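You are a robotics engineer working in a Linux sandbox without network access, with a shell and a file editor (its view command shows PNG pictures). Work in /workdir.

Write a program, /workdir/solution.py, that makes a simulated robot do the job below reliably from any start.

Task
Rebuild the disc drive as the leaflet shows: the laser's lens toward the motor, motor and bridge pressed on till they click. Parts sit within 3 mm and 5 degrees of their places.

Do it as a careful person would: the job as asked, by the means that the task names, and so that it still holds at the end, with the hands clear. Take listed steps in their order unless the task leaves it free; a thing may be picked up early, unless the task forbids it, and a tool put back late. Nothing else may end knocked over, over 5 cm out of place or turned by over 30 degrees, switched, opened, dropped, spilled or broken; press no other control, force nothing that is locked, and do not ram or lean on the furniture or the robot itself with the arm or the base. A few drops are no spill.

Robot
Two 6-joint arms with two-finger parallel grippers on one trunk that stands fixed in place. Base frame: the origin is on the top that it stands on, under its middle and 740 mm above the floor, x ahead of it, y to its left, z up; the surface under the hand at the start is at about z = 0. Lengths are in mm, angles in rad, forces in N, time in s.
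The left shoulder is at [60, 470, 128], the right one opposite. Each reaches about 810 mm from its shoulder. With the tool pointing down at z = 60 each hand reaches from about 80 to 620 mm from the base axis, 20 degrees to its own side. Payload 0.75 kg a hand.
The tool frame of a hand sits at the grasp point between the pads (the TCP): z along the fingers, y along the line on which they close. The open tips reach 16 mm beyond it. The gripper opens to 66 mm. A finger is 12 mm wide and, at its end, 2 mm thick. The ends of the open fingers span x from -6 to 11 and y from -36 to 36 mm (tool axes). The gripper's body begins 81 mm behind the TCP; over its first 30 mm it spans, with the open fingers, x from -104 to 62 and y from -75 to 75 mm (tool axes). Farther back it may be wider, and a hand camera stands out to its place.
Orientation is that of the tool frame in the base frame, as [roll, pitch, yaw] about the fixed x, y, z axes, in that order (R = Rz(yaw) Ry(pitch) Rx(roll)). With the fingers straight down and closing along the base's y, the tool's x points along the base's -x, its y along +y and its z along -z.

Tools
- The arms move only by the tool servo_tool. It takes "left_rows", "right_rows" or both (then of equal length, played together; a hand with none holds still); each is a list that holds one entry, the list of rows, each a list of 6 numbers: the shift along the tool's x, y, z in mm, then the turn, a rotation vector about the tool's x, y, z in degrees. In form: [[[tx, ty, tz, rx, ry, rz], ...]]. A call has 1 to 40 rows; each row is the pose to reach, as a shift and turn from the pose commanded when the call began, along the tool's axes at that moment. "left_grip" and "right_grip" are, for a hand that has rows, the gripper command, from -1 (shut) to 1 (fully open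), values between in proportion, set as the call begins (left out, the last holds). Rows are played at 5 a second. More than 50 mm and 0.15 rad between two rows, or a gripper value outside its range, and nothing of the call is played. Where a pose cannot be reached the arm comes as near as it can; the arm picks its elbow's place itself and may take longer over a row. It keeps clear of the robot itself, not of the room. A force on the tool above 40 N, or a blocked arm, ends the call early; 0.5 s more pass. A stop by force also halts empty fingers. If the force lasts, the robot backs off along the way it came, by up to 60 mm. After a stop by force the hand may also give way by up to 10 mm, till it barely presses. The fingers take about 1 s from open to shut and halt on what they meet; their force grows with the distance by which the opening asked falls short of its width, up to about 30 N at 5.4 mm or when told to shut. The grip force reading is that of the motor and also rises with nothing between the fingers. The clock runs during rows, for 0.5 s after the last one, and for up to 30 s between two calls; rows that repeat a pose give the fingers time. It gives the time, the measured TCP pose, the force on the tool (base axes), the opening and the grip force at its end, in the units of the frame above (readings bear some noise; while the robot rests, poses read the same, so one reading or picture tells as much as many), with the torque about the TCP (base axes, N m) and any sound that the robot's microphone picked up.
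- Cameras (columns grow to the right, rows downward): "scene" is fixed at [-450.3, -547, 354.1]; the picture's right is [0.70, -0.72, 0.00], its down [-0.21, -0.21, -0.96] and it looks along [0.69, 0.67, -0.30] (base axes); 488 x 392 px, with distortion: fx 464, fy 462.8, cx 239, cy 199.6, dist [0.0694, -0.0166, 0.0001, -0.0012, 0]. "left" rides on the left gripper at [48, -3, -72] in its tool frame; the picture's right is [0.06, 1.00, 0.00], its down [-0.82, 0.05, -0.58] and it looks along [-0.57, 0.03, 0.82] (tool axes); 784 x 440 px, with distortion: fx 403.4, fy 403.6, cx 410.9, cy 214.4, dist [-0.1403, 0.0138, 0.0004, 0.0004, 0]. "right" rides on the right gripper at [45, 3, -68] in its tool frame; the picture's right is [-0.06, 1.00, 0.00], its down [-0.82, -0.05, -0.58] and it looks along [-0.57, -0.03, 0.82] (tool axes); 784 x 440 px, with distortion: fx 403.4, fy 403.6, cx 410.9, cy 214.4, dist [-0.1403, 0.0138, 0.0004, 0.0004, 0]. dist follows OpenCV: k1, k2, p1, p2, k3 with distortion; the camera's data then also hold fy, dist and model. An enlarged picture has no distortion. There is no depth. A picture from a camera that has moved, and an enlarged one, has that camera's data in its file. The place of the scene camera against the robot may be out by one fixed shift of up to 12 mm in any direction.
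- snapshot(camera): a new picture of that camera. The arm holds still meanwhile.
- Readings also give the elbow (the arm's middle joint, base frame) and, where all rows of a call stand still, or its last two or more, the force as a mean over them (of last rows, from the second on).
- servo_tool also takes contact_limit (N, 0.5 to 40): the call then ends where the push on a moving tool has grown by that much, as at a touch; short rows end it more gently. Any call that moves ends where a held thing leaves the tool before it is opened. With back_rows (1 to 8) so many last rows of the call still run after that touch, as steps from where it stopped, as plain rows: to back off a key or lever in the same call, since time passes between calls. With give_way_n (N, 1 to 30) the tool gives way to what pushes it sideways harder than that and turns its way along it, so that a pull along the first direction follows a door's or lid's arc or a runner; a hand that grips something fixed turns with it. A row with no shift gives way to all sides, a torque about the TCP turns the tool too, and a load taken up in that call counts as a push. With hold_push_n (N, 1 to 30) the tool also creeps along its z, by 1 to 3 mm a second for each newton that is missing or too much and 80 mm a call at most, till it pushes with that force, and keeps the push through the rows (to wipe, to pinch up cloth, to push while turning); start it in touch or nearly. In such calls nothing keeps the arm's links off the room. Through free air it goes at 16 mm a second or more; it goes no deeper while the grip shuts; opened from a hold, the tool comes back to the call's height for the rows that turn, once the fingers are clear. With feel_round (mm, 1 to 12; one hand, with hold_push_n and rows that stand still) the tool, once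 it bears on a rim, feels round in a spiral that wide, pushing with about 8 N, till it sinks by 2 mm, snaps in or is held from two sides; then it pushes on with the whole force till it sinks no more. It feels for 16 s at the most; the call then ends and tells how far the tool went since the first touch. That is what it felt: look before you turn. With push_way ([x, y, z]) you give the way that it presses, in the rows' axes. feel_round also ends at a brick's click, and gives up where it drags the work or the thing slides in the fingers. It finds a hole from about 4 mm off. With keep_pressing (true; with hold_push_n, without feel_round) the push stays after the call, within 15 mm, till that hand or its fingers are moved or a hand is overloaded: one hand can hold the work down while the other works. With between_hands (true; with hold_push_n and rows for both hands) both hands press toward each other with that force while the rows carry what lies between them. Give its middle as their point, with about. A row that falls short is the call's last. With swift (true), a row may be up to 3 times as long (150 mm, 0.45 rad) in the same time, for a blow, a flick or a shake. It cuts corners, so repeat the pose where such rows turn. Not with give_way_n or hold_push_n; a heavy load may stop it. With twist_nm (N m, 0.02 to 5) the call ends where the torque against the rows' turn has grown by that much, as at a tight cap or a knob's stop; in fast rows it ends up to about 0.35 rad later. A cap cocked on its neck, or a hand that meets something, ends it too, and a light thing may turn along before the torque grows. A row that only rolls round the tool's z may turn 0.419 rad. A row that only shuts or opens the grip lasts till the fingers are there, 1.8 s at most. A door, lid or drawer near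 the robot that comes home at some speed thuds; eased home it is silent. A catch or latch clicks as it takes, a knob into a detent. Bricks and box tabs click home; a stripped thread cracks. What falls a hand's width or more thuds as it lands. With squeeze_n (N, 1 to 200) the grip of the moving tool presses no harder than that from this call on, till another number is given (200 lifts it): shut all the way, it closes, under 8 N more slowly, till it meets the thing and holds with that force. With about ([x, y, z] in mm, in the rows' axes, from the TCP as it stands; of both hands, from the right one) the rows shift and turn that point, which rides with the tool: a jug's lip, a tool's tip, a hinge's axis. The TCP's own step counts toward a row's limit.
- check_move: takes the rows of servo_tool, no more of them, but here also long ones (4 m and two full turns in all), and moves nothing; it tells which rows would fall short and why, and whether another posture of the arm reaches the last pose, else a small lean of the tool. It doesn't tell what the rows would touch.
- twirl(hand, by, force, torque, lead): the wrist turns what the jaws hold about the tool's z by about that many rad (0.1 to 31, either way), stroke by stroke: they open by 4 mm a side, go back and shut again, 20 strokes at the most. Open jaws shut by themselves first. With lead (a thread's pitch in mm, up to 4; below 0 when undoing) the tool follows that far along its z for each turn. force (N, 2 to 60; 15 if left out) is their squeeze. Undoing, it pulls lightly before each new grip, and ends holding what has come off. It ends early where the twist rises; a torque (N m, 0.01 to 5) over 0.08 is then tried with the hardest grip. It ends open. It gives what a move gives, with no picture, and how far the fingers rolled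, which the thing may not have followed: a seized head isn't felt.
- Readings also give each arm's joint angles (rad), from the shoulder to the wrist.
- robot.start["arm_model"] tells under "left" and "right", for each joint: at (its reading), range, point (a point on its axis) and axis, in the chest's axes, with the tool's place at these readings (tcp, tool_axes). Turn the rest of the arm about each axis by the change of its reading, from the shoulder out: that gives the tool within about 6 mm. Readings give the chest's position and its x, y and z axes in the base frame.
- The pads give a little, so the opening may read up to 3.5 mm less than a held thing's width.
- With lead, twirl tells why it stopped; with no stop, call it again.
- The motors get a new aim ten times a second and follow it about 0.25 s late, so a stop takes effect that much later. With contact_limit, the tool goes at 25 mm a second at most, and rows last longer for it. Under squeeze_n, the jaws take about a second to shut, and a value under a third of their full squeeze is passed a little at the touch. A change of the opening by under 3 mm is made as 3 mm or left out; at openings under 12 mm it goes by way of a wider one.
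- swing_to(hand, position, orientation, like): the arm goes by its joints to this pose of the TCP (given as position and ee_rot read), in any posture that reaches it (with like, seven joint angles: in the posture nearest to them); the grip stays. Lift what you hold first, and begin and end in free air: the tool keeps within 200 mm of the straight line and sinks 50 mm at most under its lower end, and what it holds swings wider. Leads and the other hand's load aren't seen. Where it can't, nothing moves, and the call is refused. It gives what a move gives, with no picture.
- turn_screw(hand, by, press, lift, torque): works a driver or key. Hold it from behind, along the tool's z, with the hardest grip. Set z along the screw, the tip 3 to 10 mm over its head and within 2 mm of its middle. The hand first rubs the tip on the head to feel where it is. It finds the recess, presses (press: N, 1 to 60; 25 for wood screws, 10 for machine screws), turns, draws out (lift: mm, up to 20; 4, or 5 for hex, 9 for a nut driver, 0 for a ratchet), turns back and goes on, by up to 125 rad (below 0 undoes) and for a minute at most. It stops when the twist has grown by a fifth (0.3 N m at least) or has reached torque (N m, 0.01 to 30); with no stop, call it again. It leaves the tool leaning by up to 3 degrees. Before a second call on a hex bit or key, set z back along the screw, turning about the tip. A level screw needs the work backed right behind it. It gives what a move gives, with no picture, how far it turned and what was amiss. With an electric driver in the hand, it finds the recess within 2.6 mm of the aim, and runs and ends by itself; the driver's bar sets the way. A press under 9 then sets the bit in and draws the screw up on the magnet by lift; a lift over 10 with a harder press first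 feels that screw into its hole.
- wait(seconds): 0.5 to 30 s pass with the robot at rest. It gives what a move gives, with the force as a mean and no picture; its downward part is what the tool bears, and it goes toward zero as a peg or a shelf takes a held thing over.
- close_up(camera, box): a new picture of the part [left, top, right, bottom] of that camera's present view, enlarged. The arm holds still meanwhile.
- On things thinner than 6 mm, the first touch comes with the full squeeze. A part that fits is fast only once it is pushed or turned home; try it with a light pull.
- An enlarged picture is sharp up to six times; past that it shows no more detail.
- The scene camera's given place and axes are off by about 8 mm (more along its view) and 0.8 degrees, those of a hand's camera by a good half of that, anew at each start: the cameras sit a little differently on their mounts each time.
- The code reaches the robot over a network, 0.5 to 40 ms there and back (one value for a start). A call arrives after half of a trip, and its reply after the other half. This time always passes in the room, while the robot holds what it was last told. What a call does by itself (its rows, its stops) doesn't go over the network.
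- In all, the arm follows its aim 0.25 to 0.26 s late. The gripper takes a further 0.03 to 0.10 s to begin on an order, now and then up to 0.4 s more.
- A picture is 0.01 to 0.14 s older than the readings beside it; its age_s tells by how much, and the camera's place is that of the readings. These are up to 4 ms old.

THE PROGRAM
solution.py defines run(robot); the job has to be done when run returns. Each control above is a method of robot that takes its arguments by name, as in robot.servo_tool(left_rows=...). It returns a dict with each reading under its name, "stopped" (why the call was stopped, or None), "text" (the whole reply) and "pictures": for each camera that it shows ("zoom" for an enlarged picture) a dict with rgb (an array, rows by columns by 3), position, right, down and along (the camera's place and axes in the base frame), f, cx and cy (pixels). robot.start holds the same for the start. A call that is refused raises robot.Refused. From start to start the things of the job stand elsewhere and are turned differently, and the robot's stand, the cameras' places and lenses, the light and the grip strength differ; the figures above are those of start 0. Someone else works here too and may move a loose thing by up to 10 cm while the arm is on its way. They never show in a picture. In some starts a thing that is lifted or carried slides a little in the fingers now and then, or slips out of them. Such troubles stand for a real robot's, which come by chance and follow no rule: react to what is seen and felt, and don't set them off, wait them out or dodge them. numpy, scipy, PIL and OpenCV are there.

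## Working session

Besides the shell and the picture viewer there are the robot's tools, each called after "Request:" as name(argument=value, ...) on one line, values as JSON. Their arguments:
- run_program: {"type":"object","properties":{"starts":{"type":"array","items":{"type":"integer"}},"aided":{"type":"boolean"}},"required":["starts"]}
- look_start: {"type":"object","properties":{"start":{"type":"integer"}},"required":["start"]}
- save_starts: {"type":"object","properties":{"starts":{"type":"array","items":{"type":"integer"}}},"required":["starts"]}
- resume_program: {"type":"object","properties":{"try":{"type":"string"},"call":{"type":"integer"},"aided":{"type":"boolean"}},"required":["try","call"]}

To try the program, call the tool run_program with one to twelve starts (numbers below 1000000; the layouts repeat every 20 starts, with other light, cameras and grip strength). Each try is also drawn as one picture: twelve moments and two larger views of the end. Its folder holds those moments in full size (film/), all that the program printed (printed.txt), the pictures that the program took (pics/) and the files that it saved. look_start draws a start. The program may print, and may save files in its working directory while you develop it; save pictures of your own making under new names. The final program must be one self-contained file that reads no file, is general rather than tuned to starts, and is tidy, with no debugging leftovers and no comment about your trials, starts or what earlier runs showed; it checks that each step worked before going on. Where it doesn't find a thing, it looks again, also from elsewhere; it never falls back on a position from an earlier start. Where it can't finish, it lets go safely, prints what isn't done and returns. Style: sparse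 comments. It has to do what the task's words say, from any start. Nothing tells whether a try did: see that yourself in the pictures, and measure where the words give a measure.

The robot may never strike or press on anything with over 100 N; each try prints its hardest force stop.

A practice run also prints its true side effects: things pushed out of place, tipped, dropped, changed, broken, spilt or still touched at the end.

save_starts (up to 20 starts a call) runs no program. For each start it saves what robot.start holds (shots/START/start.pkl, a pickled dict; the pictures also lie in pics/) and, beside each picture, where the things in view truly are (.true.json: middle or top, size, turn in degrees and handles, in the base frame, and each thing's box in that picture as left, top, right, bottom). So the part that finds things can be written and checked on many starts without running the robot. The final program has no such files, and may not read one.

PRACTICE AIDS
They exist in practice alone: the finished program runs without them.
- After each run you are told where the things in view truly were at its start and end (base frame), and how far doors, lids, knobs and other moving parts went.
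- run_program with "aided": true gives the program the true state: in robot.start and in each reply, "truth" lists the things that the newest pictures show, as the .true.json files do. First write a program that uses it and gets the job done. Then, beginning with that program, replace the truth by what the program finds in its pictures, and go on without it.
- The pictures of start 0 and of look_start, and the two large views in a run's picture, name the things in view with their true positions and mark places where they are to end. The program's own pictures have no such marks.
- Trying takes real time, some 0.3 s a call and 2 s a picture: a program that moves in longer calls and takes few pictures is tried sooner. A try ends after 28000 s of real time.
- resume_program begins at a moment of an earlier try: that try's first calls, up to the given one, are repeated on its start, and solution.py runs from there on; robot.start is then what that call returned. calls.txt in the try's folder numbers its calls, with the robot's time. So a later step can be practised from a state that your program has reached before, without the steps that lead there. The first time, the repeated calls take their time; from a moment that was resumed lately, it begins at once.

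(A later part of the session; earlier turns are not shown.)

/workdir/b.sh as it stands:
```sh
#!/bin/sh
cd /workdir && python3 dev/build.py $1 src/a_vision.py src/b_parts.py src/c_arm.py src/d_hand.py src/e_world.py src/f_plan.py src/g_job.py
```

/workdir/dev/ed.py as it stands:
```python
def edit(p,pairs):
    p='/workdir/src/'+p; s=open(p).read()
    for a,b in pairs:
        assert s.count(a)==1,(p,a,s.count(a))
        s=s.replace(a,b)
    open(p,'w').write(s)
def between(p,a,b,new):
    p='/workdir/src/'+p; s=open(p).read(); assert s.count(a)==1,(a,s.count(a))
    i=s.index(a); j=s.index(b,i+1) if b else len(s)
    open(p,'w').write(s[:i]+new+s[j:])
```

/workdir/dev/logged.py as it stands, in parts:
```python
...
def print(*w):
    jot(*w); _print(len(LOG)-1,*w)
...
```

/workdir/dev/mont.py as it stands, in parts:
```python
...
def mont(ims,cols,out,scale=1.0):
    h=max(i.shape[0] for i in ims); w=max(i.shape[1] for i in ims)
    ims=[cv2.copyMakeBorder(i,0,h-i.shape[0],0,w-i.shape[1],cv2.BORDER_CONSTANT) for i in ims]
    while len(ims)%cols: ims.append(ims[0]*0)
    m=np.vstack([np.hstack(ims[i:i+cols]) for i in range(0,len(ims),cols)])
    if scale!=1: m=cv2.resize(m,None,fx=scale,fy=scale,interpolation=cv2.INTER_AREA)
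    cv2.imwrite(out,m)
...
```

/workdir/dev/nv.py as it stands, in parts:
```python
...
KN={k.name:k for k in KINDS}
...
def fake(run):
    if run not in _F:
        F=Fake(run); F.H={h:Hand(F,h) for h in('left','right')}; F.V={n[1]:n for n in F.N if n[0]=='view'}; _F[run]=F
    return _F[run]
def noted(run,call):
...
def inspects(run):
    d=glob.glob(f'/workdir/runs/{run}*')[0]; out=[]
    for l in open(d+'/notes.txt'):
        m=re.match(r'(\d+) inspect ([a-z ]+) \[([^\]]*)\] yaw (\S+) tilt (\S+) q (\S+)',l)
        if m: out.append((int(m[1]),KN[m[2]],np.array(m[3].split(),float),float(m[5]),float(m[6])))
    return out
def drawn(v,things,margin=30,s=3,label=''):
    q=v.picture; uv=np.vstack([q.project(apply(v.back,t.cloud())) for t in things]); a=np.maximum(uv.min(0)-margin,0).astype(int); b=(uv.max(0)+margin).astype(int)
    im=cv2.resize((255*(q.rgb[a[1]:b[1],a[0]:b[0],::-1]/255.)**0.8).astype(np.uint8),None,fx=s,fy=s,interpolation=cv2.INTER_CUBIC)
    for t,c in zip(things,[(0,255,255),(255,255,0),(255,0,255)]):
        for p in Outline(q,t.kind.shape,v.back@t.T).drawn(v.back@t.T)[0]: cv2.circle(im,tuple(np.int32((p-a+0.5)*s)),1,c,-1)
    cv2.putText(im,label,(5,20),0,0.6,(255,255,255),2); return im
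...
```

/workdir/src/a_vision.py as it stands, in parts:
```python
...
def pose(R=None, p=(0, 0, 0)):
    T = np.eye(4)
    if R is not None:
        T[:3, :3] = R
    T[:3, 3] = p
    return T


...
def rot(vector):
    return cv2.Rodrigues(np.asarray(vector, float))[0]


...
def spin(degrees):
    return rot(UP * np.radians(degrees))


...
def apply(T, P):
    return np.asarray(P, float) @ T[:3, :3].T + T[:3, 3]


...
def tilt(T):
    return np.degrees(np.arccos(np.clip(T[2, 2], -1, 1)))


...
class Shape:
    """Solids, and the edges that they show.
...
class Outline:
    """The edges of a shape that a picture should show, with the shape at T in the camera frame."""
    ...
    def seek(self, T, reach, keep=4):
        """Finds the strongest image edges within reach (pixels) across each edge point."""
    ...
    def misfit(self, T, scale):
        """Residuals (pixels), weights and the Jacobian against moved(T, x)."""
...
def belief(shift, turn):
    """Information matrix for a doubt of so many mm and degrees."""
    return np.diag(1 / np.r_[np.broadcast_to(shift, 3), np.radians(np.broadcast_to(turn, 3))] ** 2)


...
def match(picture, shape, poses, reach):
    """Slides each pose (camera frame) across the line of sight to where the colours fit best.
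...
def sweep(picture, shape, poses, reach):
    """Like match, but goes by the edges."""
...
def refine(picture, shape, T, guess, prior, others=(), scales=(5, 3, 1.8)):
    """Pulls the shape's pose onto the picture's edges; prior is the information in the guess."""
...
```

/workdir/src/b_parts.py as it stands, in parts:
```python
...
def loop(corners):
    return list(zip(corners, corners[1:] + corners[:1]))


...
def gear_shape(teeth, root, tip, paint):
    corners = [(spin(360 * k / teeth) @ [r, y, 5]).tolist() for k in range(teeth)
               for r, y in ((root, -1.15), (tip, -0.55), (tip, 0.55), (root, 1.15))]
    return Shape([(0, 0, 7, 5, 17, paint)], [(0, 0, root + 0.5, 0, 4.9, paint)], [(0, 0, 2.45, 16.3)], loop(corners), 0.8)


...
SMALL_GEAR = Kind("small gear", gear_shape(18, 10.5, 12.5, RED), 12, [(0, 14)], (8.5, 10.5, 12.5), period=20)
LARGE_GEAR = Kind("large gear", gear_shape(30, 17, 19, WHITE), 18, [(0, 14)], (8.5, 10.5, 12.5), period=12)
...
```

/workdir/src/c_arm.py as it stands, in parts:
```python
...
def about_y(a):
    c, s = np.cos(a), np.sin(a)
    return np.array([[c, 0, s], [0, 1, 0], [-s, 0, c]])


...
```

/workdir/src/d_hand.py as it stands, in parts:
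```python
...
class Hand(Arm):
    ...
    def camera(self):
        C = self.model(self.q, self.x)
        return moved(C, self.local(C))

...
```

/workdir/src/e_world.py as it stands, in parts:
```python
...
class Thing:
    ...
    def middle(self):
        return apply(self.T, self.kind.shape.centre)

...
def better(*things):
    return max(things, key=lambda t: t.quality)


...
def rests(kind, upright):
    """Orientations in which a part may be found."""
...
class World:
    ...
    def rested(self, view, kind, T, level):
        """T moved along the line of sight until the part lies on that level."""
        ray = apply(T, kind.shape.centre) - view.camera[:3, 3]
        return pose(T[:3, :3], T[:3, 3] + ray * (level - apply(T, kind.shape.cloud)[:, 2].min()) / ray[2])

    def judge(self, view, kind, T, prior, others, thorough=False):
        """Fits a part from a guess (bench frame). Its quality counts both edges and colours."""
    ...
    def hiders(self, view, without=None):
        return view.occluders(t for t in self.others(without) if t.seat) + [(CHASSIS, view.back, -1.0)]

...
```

```bash
cd /workdir/dev && cat > t_g1.py <<'E'
from nv import *
run='018_start118'
for c,k,p,t,q in inspects(run):
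    if k is SMALL_GEAR and t>8:
        v,W=noted(run,c); me=[x for x in W.things if x.kind is k][0]; spot=np.array([-4.6,-347,13.])
        poses=[v.back@pose(R,spot-R@k.shape.centre) for R in rests(k,False)]
        M=match(v.picture,k.shape,poses,20)
        print(c,[(round(s,2),int(tilt(v.camera@T))) for s,T in M[:10]])
        others=W.hiders(v,me); out=[]
        for s,T in M[:14]:
            T=v.camera@T; th=W.judge(v,k,W.rested(v,k,T,0),belief([6,6,4],15),others); out.append((int(tilt(th.T)),round(th.edges,2),round(th.quality,2)))
        print('    ',out)
E
python3 t_g1.py 2>&1 | sed 's/np.float[0-9]*//g; s/((/(/g'
```

```text
282 [(0.86, 124), (0.85, 124), (0.85, 65), (0.85, 124), (0.84, 89), (0.84, 65), (0.84, 89), (0.83, 124), (0.83, 124), (0.82, 124)]
     [(146, 0.87, (0.62)), (126, 0.54, (0.35)), (73, 0.35, (0.24)), (146, 0.87, (0.62)), (98, 0.68, (0.52)), (70, 0.35, (0.25)), (98, 0.68, (0.52)), (123, 0.5, (0.33)), (124, 0.58, (0.36)), (121, 0.51, (0.34)), (66, 0.35, (0.24)), (119, 0.41, (0.23)), (36, 0.7, (0.58)), (36, 0.7, (0.58))]
460 [(0.88, 179), (0.82, 124), (0.82, 124), (0.81, 124), (0.81, 36), (0.81, 36), (0.8, 18), (0.8, 36), (0.79, 18), (0.79, 18)]
     [(150, 0.71, (0.47)), (136, 0.6, (0.41)), (133, 0.47, (0.27)), (136, 0.45, (0.26)), (20, 0.38, (0.3)), (17, 0.3, (0.23)), (6, 0.37, (0.32)), (26, 0.29, (0.22)), (6, 0.37, (0.32)), (14, 0.32, (0.25)), (29, 0.25, (0.17)), (30, 0.33, (0.24)), (17, 0.37, (0.29)), (14, 0.31, (0.25))]
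610 [(0.85, 179), (0.83, 124), (0.82, 36), (0.81, 124), (0.81, 124), (0.8, 18), (0.8, 124), (0.8, 36), (0.8, 124), (0.8, 124)]
     [(167, 0.6, (0.36)), (135, 0.64, (0.44)), (21, 0.33, (0.26)), (132, 0.42, (0.23)), (139, 0.6, (0.4)), (4, 0.39, (0.34)), (137, 0.6, (0.38)), (19, 0.38, (0.3)), (136, 0.45, (0.26)), (140, 0.67, (0.46)), (8, 0.34, (0.28)), (8, 0.35, (0.25)), (34, 0.65, (0.53)), (18, 0.37, (0.3))]
703 [(0.85, 124), (0.84, 124), (0.81, 18), (0.81, 18), (0.81, 36), (0.81, 179), (0.8, 124), (0.8, 124), (0.79, 36), (0.79, 36)]
     [(135, 0.65, (0.44)), (129, 0.53, (0.34)), (16, 0.36, (0.28)), (9, 0.28, (0.23)), (25, 0.53, (0.43)), (148, 0.86, (0.6)), (128, 0.57, (0.38)), (137, 0.59, (0.39)), (41, 0.34, (0.24)), (33, 0.41, (0.32)), (136, 0.64, (0.44)), (136, 0.65, (0.45)), (27, 0.29, (0.21)), (21, 0.45, (0.35))]
790 [(0.85, 179), (0.81, 124), (0.8, 124), (0.79, 124), (0.79, 36), (0.78, 18), (0.78, 36), (0.78, 36), (0.78, 36), (0.78, 36)]
     [(155, 0.6, (0.38)), (141, 0.55, (0.36)), (136, 0.5, (0.32)), (136, 0.41, (0.22)), (18, 0.31, (0.24)), (10, 0.38, (0.31)), (12, 0.37, (0.29)), (32, 0.3, (0.21)), (34, 0.6, (0.48)), (21, 0.34, (0.28)), (18, 0.32, (0.26)), (17, 0.3, (0.24)), (5, 0.37, (0.3)), (8, 0.37, (0.31))]
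878 [(0.85, 179), (0.82, 124), (0.81, 36), (0.81, 124), (0.79, 18), (0.79, 18), (0.79, 124), (0.79, 124), (0.78, 36), (0.78, 36)]
     [(177, 0.69, (0.44)), (135, 0.61, (0.42)), (28, 0.37, (0.28)), (132, 0.43, (0.23)), (16, 0.4, (0.33)), (14, 0.39, (0.32)), (135, 0.44, (0.25)), (133, 0.63, (0.44)), (20, 0.37, (0.3)), (17, 0.44, (0.35)), (136, 0.6, (0.4)), (8, 0.31, (0.26)), (22, 0.36, (0.3)), (127, 0.33, (0.15))]
965 [(0.85, 179), (0.84, 36), (0.83, 124), (0.83, 125), (0.82, 125), (0.8, 18), (0.8, 125), (0.8, 18), (0.8, 36), (0.79, 18)]
     [(150, 0.84, (0.59)), (23, 0.38, (0.3)), (129, 0.51, (0.33)), (129, 0.54, (0.35)), (132, 0.42, (0.25)), (14, 0.4, (0.32)), (138, 0.53, (0.34)), (14, 0.42, (0.33)), (37, 0.39, (0.31)), (10, 0.42, (0.34)), (22, 0.4, (0.31)), (129, 0.6, (0.4)), (27, 0.26, (0.18)), (27, 0.45, (0.35))]
1044 [(0.86, 124), (0.84, 124), (0.84, 124), (0.84, 124), (0.82, 124), (0.8, 124), (0.8, 36), (0.8, 36), (0.79, 36), (0.79, 65)]
     [(149, 0.89, (0.64)), (149, 0.87, (0.62)), (120, 0.56, (0.38)), (150, 0.87, (0.62)), (126, 0.53, (0.27)), (121, 0.45, (0.27)), (42, 0.36, (0.27)), (45, 0.27, (0.18)), (32, 0.44, (0.36)), (59, 0.3, (0.21)), (63, 0.3, (0.21)), (57, 0.46, (0.36)), (110, 0.74, (0.56)), (108, 0.6, (0.44))]
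1219 [(0.87, 124), (0.87, 124), (0.86, 124), (0.84, 124), (0.84, 36), (0.84, 124), (0.82, 65), (0.82, 124), (0.82, 65), (0.81, 89)]
     [(126, 0.47, (0.3)), (123, 0.54, (0.36)), (150, 0.89, (0.64)), (150, 0.89, (0.63)), (33, 0.72, (0.6)), (150, 0.89, (0.64)), (63, 0.31, (0.22)), (120, 0.52, (0.36)), (56, 0.35, (0.27)), (105, 0.75, (0.58)), (62, 0.34, (0.24)), (33, 0.72, (0.6)), (105, 0.73, (0.56)), (44, 0.27, (0.12))]
1393 [(0.84, 179), (0.8, 36), (0.79, 124), (0.79, 124), (0.79, 124), (0.79, 124), (0.78, 36), (0.78, 124), (0.78, 36), (0.77, 36)]
     [(172, 0.61, (0.35)), (19, 0.3, (0.24)), (134, 0.43, (0.24)), (138, 0.61, (0.41)), (141, 0.63, (0.43)), (122, 0.37, (0.2)), (18, 0.31, (0.25)), (140, 0.66, (0.46)), (35, 0.33, (0.23)), (32, 0.62, (0.51)), (22, 0.34, (0.27)), (22, 0.3, (0.23)), (22, 0.33, (0.26)), (29, 0.25, (0.17))]
1576 [(0.87, 124), (0.87, 124), (0.86, 124), (0.85, 124), (0.85, 125), (0.84, 65), (0.82, 90), (0.81, 89), (0.81, 36), (0.81, 125)]
     [(150, 0.88, (0.63)), (151, 0.87, (0.63)), (122, 0.58, (0.33)), (150, 0.89, (0.64)), (127, 0.54, (0.27)), (69, 0.34, (0.24)), (106, 0.72, (0.55)), (107, 0.71, (0.55)), (36, 0.41, (0.31)), (124, 0.33, (0.15)), (42, 0.37, (0.28)), (30, 0.37, (0.28)), (119, 0.48, (0.27)), (64, 0.34, (0.23))]
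1733 [(0.87, 124), (0.87, 124), (0.86, 124), (0.85, 124), (0.84, 124), (0.83, 65), (0.82, 65), (0.81, 124), (0.8, 89), (0.8, 36)]
     [(123, 0.57, (0.34)), (136, 0.52, (0.28)), (151, 0.87, (0.62)), (151, 0.87, (0.62)), (151, 0.88, (0.63)), (55, 0.35, (0.27)), (62, 0.33, (0.24)), (120, 0.49, (0.28)), (97, 0.45, (0.31)), (31, 0.74, (0.6)), (31, 0.73, (0.6)), (89, 0.39, (0.24)), (122, 0.33, (0.17)), (71, 0.4, (0.29))]
```

```bash
cd /workdir/dev && python3 - <<'E'
from ed import *
edit('b_parts.py',[("[(0, 0, 2.45, 16.3)], loop(corners), 0.8)","[(0, 0, 2.45, 16.3), (0, 0, 2.45, -0.1)], loop(corners), 0.8)")])
E
cat > t_g1.py <<'E'
from nv import *
ims=[]
for run in ('018_start118','018_start135'):
  for c,k,p,t,q in inspects(run):
    if k is SMALL_GEAR and t>8:
        v,W=noted(run,c); me=[x for x in W.things if x.kind is k][0]; spot=me.middle()
        poses=[v.back@pose(R,spot-R@k.shape.centre) for R in rests(k,False)]
        M=match(v.picture,k.shape,poses,20)
        others=W.hiders(v,me); out=[]
        for s,T in M[:14]:
            T=v.camera@T; th=W.judge(v,k,W.rested(v,k,T,0),belief([6,6,4],15),others); out.append(th)
        n=lambda th:len(Outline(v.picture,k.shape,v.back@th.T).P)
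        out=sorted(out,key=lambda t:-t.quality)
        b=[t for t in out if tilt(t.T)>120][:1]
        fl=[W.judge(v,k,t.T@pose(rot([np.pi,0,0]),(0,0,z)),belief([6,6,4],15),others) for t in b for z in(10,5)]
        f=lambda L:' '.join('(%d e%.2f q%.2f n%d)'%(tilt(t.T),t.edges,t.quality,n(t)) for t in L)
        print(c,f(out[:5]),'| flipped',f(fl))
        ims.append(drawn(v,[better(*(fl+out[:1]))],label=str(c),s=4))
mont(ims,5,'../view/a.png')
E
python3 t_g1.py
```

```text
282 (36 e0.70 q0.58 n220) (36 e0.70 q0.58 n219) (36 e0.70 q0.58 n219) (116 e0.63 q0.45 n82) (116 e0.63 q0.44 n82) | flipped (55 e0.40 q0.29 n225) (61 e0.34 q0.25 n211)
460 (17 e0.37 q0.29 n209) (8 e0.34 q0.29 n211) (18 e0.35 q0.28 n211) (134 e0.51 q0.28 n90) (21 e0.36 q0.28 n207) | flipped (48 e0.34 q0.24 n204) (52 e0.25 q-0.01 n206)
610 (135 e0.52 q0.34 n89) (137 e0.52 q0.32 n86) (18 e0.37 q0.30 n216) (135 e0.51 q0.30 n90) (136 e0.49 q0.29 n85) | flipped (43 e0.33 q0.24 n205) (32 e0.31 q0.23 n212)
703 (25 e0.53 q0.43 n210) (163 e0.66 q0.41 n82) (128 e0.56 q0.38 n91) (136 e0.58 q0.36 n86) (135 e0.57 q0.36 n87) | flipped (13 e0.51 q0.41 n201) (13 e0.51 q0.41 n201)
790 (12 e0.37 q0.29 n211) (15 e0.32 q0.24 n209) (165 e0.48 q0.24 n73) (127 e0.43 q0.24 n99) (30 e0.34 q0.24 n205) | flipped (6 e0.36 q0.32 n196) (20 e0.35 q0.26 n198)
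878 (177 e0.58 q0.34 n74) (20 e0.36 q0.30 n216) (22 e0.36 q0.30 n214) (129 e0.47 q0.28 n93) (28 e0.38 q0.28 n206) | flipped (3 e0.44 q0.36 n198) (8 e0.32 q0.27 n208)
965 (135 e0.64 q0.42 n79) (168 e0.64 q0.39 n80) (36 e0.47 q0.37 n223) (132 e0.55 q0.36 n89) (22 e0.45 q0.35 n226) | flipped (33 e0.74 q0.61 n202) (44 e0.40 q0.28 n209)
1044 (117 e0.65 q0.47 n74) (117 e0.61 q0.43 n73) (28 e0.51 q0.41 n221) (118 e0.55 q0.38 n86) (119 e0.54 q0.36 n84) | flipped (59 e0.33 q0.22 n205) (54 e0.33 q0.24 n207)
1219 (117 e0.70 q0.50 n77) (116 e0.69 q0.50 n75) (118 e0.67 q0.48 n76) (119 e0.65 q0.47 n79) (105 e0.61 q0.44 n84) | flipped (56 e0.36 q0.27 n215) (61 e0.30 q0.21 n205)
1393 (9 e0.36 q0.29 n214) (164 e0.52 q0.29 n82) (136 e0.50 q0.28 n92) (13 e0.33 q0.26 n210) (19 e0.30 q0.24 n209) | flipped (16 e0.37 q0.28 n200) (18 e0.34 q0.28 n215)
1576 (31 e0.73 q0.61 n222) (31 e0.73 q0.60 n222) (120 e0.66 q0.49 n81) (121 e0.66 q0.48 n80) (120 e0.65 q0.48 n79) | flipped (63 e0.50 q0.38 n224) (70 e0.43 q0.31 n209)
1733 (121 e0.67 q0.48 n81) (121 e0.66 q0.47 n79) (121 e0.64 q0.46 n79) (107 e0.57 q0.39 n82) (104 e0.49 q0.34 n87) | flipped (60 e0.51 q0.38 n200) (60 e0.51 q0.38 n200)
204 (136 e0.61 q0.40 n87) (136 e0.58 q0.37 n89) (161 e0.58 q0.33 n84) (33 e0.41 q0.31 n207) (36 e0.38 q0.27 n208) | flipped (36 e0.82 q0.67 n217) (51 e0.51 q0.40 n209)
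```

View /workdir/view/a.png

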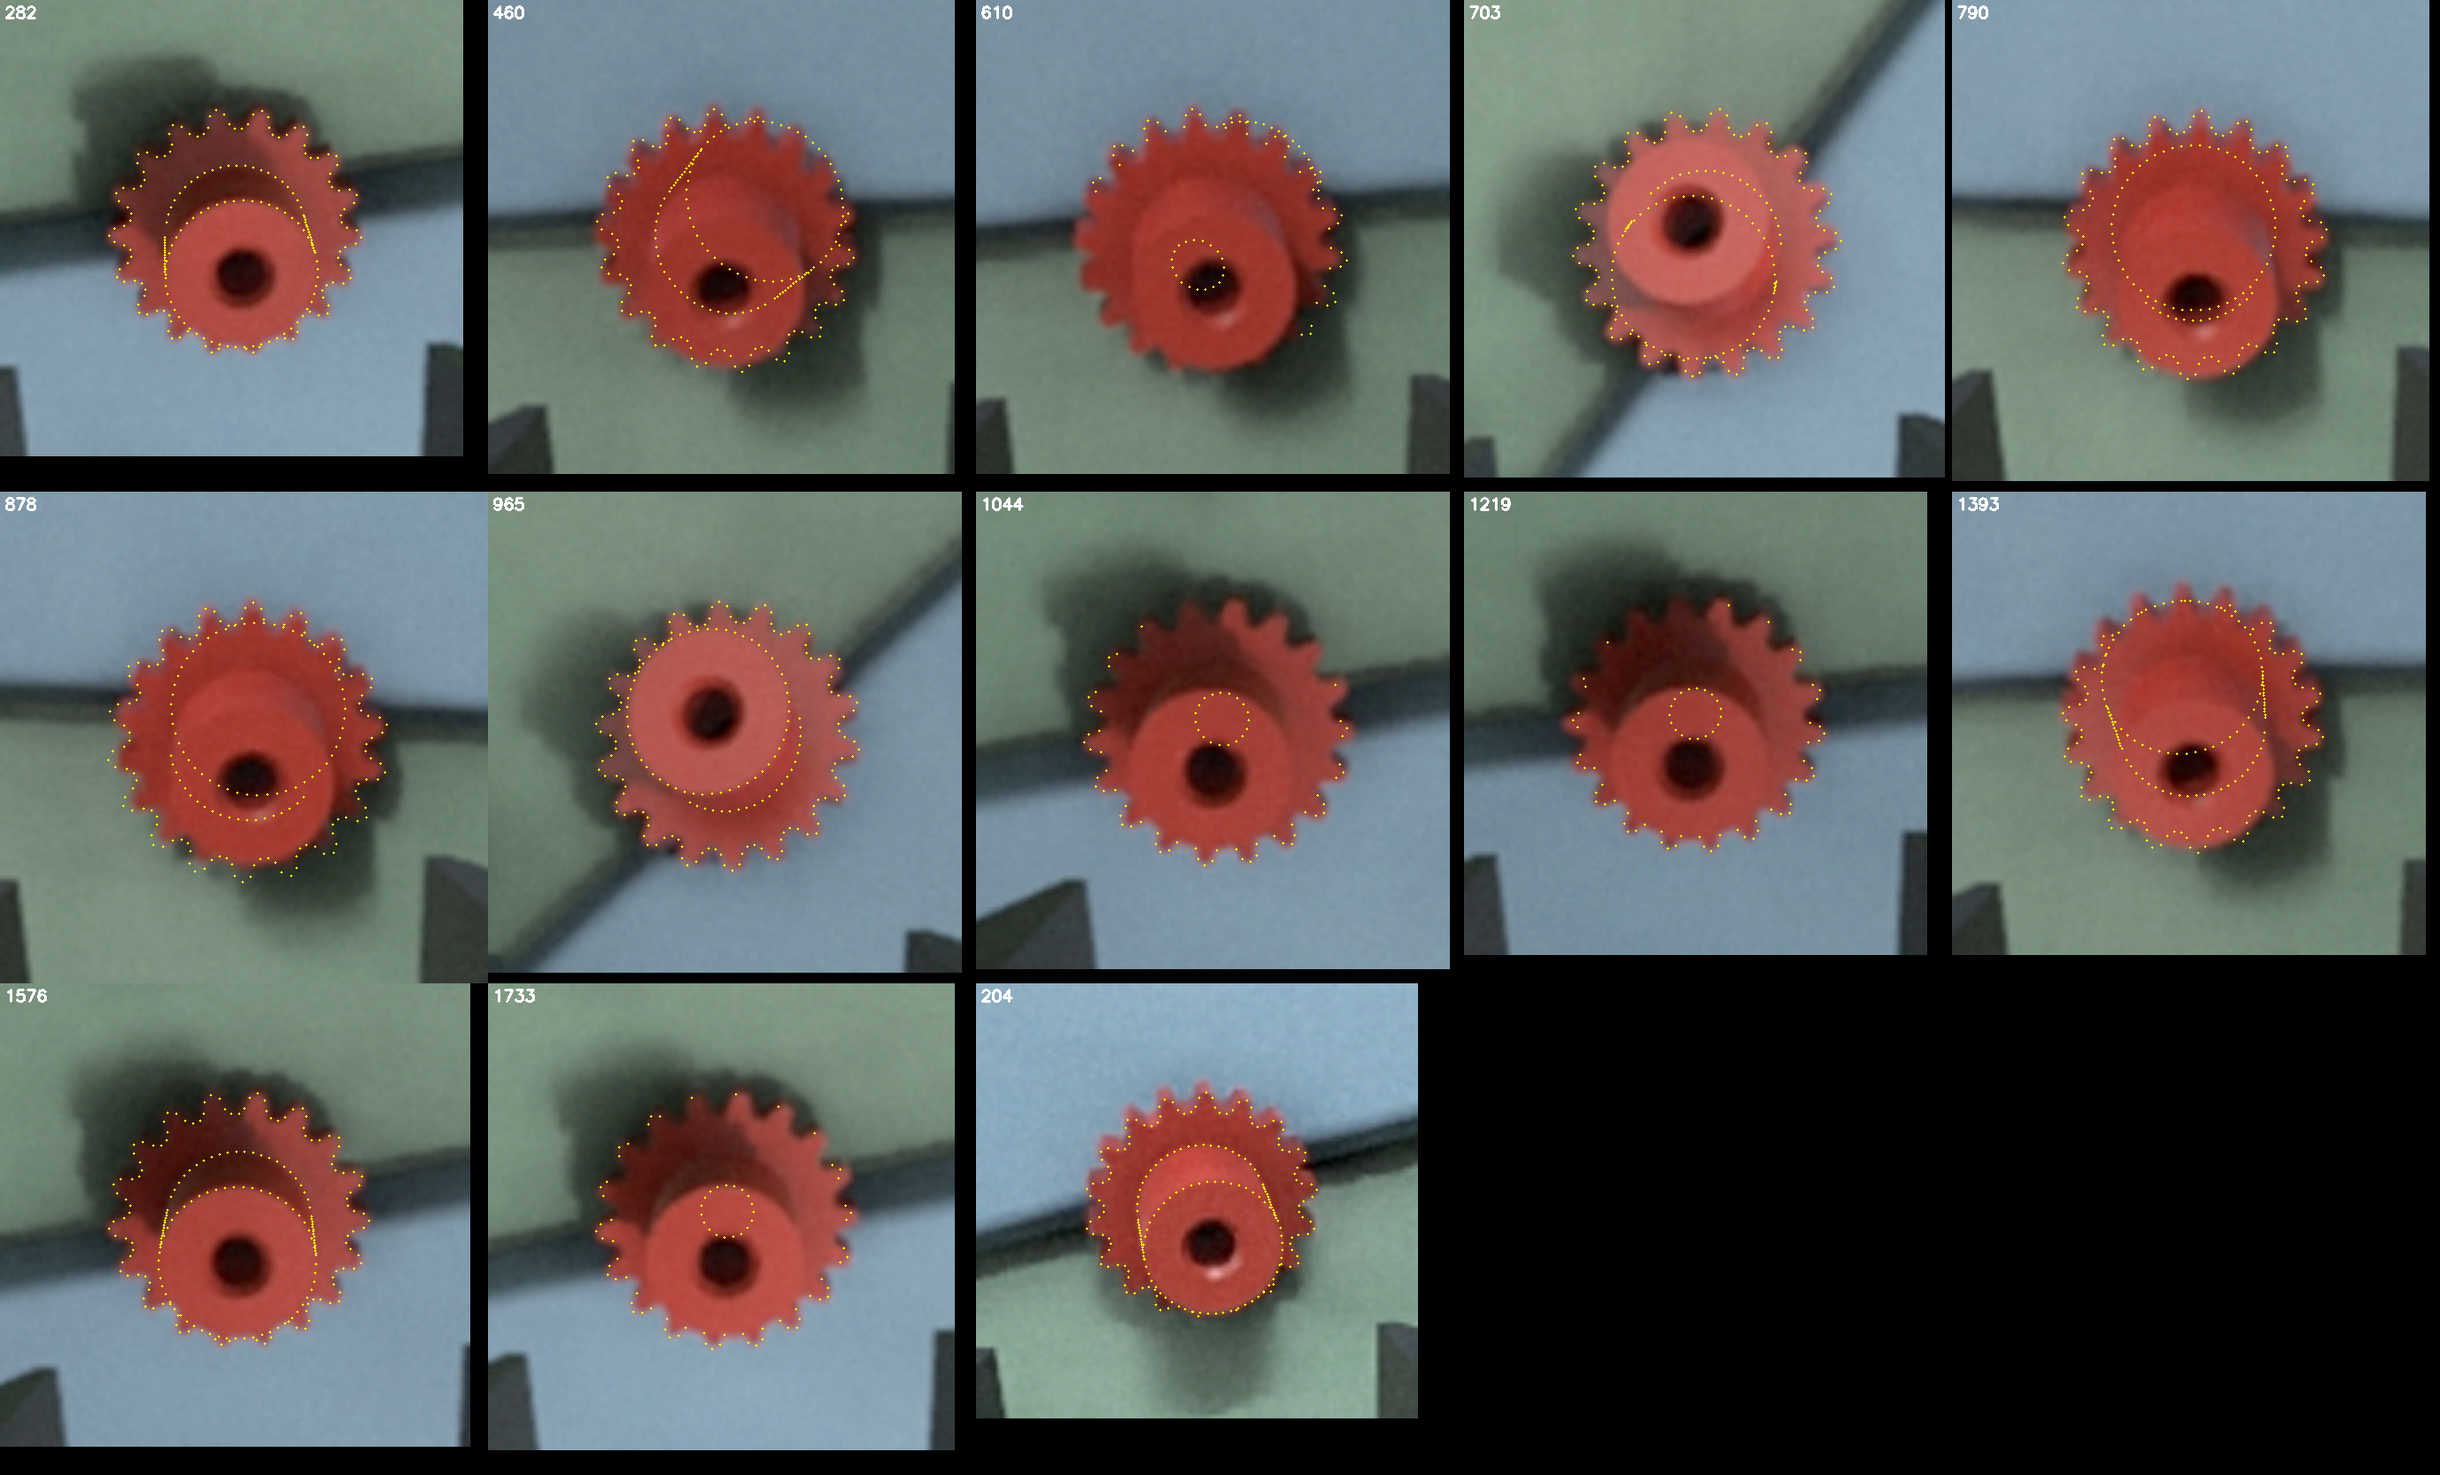

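```bash
cd /workdir/dev && python3 - <<'E'
from ed import *
edit('b_parts.py',[("[(0, 0, 2.45, 16.3), (0, 0, 2.45, -0.1)], loop(corners), 0.8)","[(0, 0, 2.55, 17), (0, 0, 2.45, 0)] * 2, loop(corners), 0.8)")])
E
cat > t_g2.py <<'E'
from nv import *
ims=[]
for run in ('018_start118','018_start135'):
  for c,k,p,t,q in inspects(run):
    if k is SMALL_GEAR and t>8:
        v,W=noted(run,c); me=[x for x in W.things if x.kind is k][0]; spot=me.middle()
        tipped = lambda way, angle: spin(way) @ about_y(np.radians(angle))
        t0=time.time()
        Rs=[tipped(w,a)@spin(-w+ph) for a in (12,24,36,48,65,90,115,135) for w in range(0,360,15) for ph in (0,10)]+[tipped(0,180)]
        poses=[v.back@pose(R,spot-R@k.shape.centre) for R in Rs]
        M=match(v.picture,k.shape,poses[::6],20); spot=apply(v.camera@M[0][1],k.shape.centre)
        poses=[v.back@pose(R,spot-R@k.shape.centre) for R in Rs]
        S=sweep(v.picture,k.shape,poses,5); t1=time.time()
        others=W.hiders(v,me); out=[]
        for s,T in S[:8]:
            T=v.camera@T; th=W.judge(v,k,W.rested(v,k,T,0),belief([6,6,4],15),others); th.s=s; th.t0=tilt(T); out.append(th)
        n=lambda th:len(Outline(v.picture,k.shape,v.back@th.T).P)
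        f=lambda L:' '.join('(%d s%.2f>%d e%.2f q%.2f)'%(t.t0,t.s,tilt(t.T),t.edges,t.quality) for t in L)
        print(c,round(t1-t0,1),f(out))
        ims.append(drawn(v,[better(*out)],label=str(c),s=3))
mont(ims,5,'../view/a.png')
E
python3 t_g2.py
```

```text
282 0.4 (36 s0.64>36 e0.69 q0.58) (134 s0.54>145 e0.52 q0.25) (36 s0.54>36 e0.69 q0.58) (134 s0.53>143 e0.50 q0.22) (36 s0.53>36 e0.69 q0.58) (134 s0.52>155 e0.57 q0.29) (134 s0.52>141 e0.52 q0.12) (134 s0.51>147 e0.50 q0.23)
460 0.4 (36 s0.56>34 e0.63 q0.51) (134 s0.53>132 e0.58 q0.35) (134 s0.50>135 e0.55 q0.31) (134 s0.50>132 e0.57 q0.35) (134 s0.49>132 e0.55 q0.33) (134 s0.48>132 e0.56 q0.33) (134 s0.48>135 e0.47 q0.22) (36 s0.47>34 e0.63 q0.51)
610 0.5 (36 s0.58>33 e0.60 q0.48) (134 s0.56>133 e0.58 q0.36) (134 s0.54>133 e0.59 q0.36) (134 s0.53>133 e0.57 q0.35) (134 s0.52>133 e0.55 q0.32) (134 s0.52>130 e0.57 q0.35) (134 s0.51>135 e0.57 q0.32) (134 s0.50>131 e0.57 q0.35)
703 0.4 (134 s0.73>134 e0.60 q0.39) (134 s0.69>134 e0.59 q0.38) (36 s0.68>34 e0.71 q0.58) (134 s0.65>136 e0.64 q0.42) (134 s0.63>134 e0.61 q0.40) (134 s0.58>136 e0.63 q0.41) (134 s0.54>134 e0.60 q0.39) (134 s0.54>136 e0.63 q0.41)
790 0.4 (36 s0.53>32 e0.56 q0.45) (134 s0.51>135 e0.55 q0.32) (134 s0.50>134 e0.55 q0.32) (134 s0.49>134 e0.55 q0.31) (134 s0.48>131 e0.53 q0.30) (134 s0.47>138 e0.52 q0.23) (134 s0.46>133 e0.52 q0.29) (134 s0.46>142 e0.51 q0.18)
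878 0.4 (134 s0.57>135 e0.55 q0.33) (36 s0.54>30 e0.61 q0.48) (134 s0.54>132 e0.59 q0.39) (134 s0.52>130 e0.53 q0.33) (134 s0.52>134 e0.56 q0.35) (134 s0.51>135 e0.57 q0.34) (134 s0.50>132 e0.59 q0.39) (134 s0.50>144 e0.56 q0.23)
965 0.4 (135 s0.69>134 e0.65 q0.43) (135 s0.68>135 e0.66 q0.43) (135 s0.63>138 e0.63 q0.40) (134 s0.61>135 e0.65 q0.43) (36 s0.60>33 e0.69 q0.57) (135 s0.54>137 e0.63 q0.40) (134 s0.54>137 e0.50 q0.28) (24 s0.53>33 e0.69 q0.57)
1044 0.5 (36 s0.58>32 e0.66 q0.54) (36 s0.50>32 e0.67 q0.55) (134 s0.50>142 e0.51 q0.16) (134 s0.50>158 e0.57 q0.26) (134 s0.49>152 e0.57 q0.22) (36 s0.47>32 e0.67 q0.54) (114 s0.47>116 e0.57 q0.39) (134 s0.47>142 e0.53 q0.26)
1219 0.5 (36 s0.61>32 e0.70 q0.58) (24 s0.53>32 e0.70 q0.58) (134 s0.51>145 e0.55 q0.26) (134 s0.50>157 e0.57 q0.27) (36 s0.49>32 e0.70 q0.58) (134 s0.49>140 e0.52 q0.13) (24 s0.49>32 e0.70 q0.58) (36 s0.48>32 e0.70 q0.58)
1393 0.4 (134 s0.51>134 e0.50 q0.28) (134 s0.50>136 e0.57 q0.34) (36 s0.49>31 e0.59 q0.48) (134 s0.48>136 e0.56 q0.32) (134 s0.47>136 e0.57 q0.33) (24 s0.47>31 e0.59 q0.48) (134 s0.46>135 e0.48 q0.26) (134 s0.46>136 e0.58 q0.35)
1576 0.4 (36 s0.60>30 e0.70 q0.57) (24 s0.53>30 e0.70 q0.57) (134 s0.51>154 e0.51 q0.24) (134 s0.50>147 e0.51 q0.18) (134 s0.50>150 e0.56 q0.26) (36 s0.50>30 e0.70 q0.57) (36 s0.50>30 e0.70 q0.57) (36 s0.49>34 e0.37 q0.24)
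1733 0.4 (36 s0.59>31 e0.71 q0.58) (24 s0.58>31 e0.70 q0.57) (36 s0.51>31 e0.70 q0.57) (36 s0.51>31 e0.71 q0.58) (134 s0.51>159 e0.57 q0.29) (24 s0.50>31 e0.70 q0.57) (134 s0.50>150 e0.63 q0.31) (24 s0.50>31 e0.71 q0.58)
204 0.6 (36 s0.61>35 e0.74 q0.60) (36 s0.59>35 e0.75 q0.60) (36 s0.58>35 e0.74 q0.60) (36 s0.57>35 e0.75 q0.60) (135 s0.57>133 e0.62 q0.38) (135 s0.56>132 e0.63 q0.30) (135 s0.56>133 e0.53 q0.27) (135 s0.56>131 e0.61 q0.38)
```

View /workdir/view/a.png

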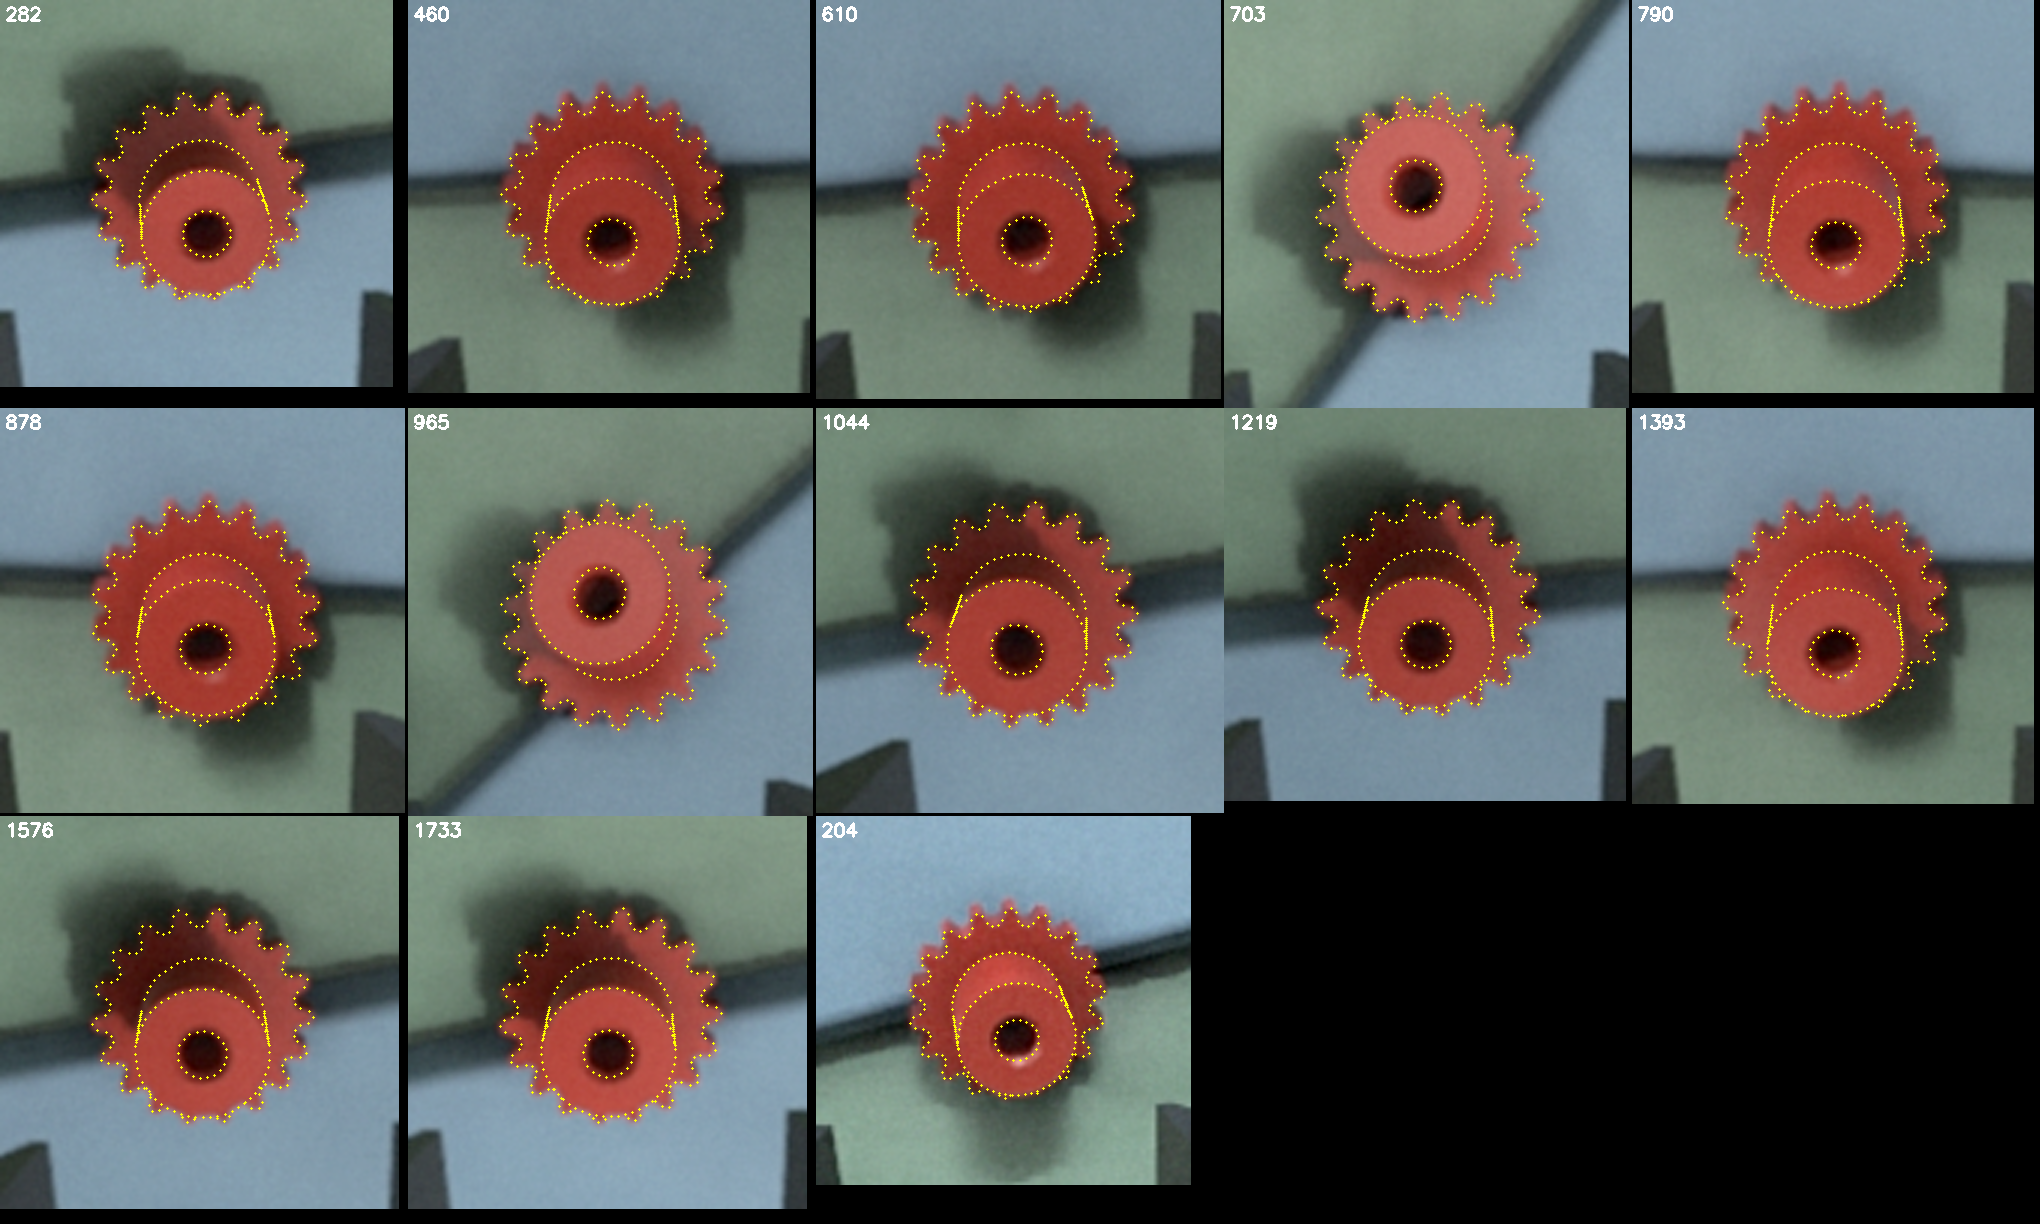

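```bash
cd /workdir/dev && cat > t_g3.py <<'E'
from nv import *
import b_parts
V=[]
for d in sorted(glob.glob('/workdir/runs/018_*')):
    run=os.path.basename(d); F=fake(run); kinds=(SMALL_GEAR,LARGE_GEAR)
    for n in F.N:
        if n[0]=='hand' and KN[n[2]] in kinds and n[5]>0.55 and n[1] in F.V and len(V)%1==0: V.append(('hand',run,n[1],KN[n[2]],n[3]))
        if n[0]=='seat' and KN[n[2]] in kinds: V.append(('seat',run,n[1],KN[n[2]],n[3]))
V=[x for i,x in enumerate(V) if x[0]=='seat' or i%3==0]
res={}
for w,run,c,k,T in V:
    v,W=noted(run,c)
    fit=refine(v.picture,k.shape,T,T,belief(2,3),(),(5,3,1.8))
    for r in (1.8,2.0,2.2,2.4,2.6,2.8,3.0):
      for z in (17,16.3):
        S=Shape(rings=[(0,0,r,z)],step=0.5); o=Outline(v.picture,S,fit.T)
        if len(o.P)<5: continue
        o.seek(fit.T,3.8); res.setdefault((k.name,w,z),{}).setdefault(r,[]).append(o.misfit(fit.T,1.8)[1].mean())
    res.setdefault((k.name,w,'all'),{}).setdefault(0,[]).append(fit.score)
for key,d in sorted(res.items(),key=str): print(key,len(list(d.values())[0]),{r:round(float(np.mean(x)),2) for r,x in d.items()})
E
python3 t_g3.py
```

```text
('large gear', 'hand', 'all') 18 {0: 0.74}
('large gear', 'hand', 16.3) 18 {1.8: 0.04, 2.0: 0.18, 2.2: 0.6, 2.4: 0.81, 2.6: 0.53, 2.8: 0.2, 3.0: 0.15}
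('large gear', 'hand', 17) 18 {1.8: 0.27, 2.0: 0.42, 2.2: 0.42, 2.4: 0.3, 2.6: 0.24, 2.8: 0.3, 3.0: 0.44}
('large gear', 'seat', 'all') 12 {0: 0.83}
('large gear', 'seat', 16.3) 12 {1.8: 0.09, 2.0: 0.36, 2.2: 0.78, 2.4: 0.93, 2.6: 0.69, 2.8: 0.26, 3.0: 0.07}
('large gear', 'seat', 17) 12 {1.8: 0.35, 2.0: 0.5, 2.2: 0.63, 2.4: 0.65, 2.6: 0.52, 2.8: 0.37, 3.0: 0.25}
('small gear', 'hand', 'all') 22 {0: 0.66}
('small gear', 'hand', 16.3) 22 {1.8: 0.13, 2.0: 0.26, 2.2: 0.43, 2.4: 0.52, 2.6: 0.46, 2.8: 0.3, 3.0: 0.16}
('small gear', 'hand', 17) 22 {1.8: 0.11, 2.0: 0.21, 2.2: 0.36, 2.4: 0.51, 2.6: 0.48, 2.8: 0.3, 3.0: 0.21}
('small gear', 'seat', 'all') 12 {0: 0.73}
('small gear', 'seat', 16.3) 11 {1.8: 0.2, 2.0: 0.37, 2.2: 0.66, 2.4: 0.82, 2.6: 0.72, 2.8: 0.46, 3.0: 0.32}
('small gear', 'seat', 17) 11 {1.8: 0.37, 2.0: 0.58, 2.2: 0.66, 2.4: 0.65, 2.6: 0.51, 2.8: 0.4, 3.0: 0.42}
```

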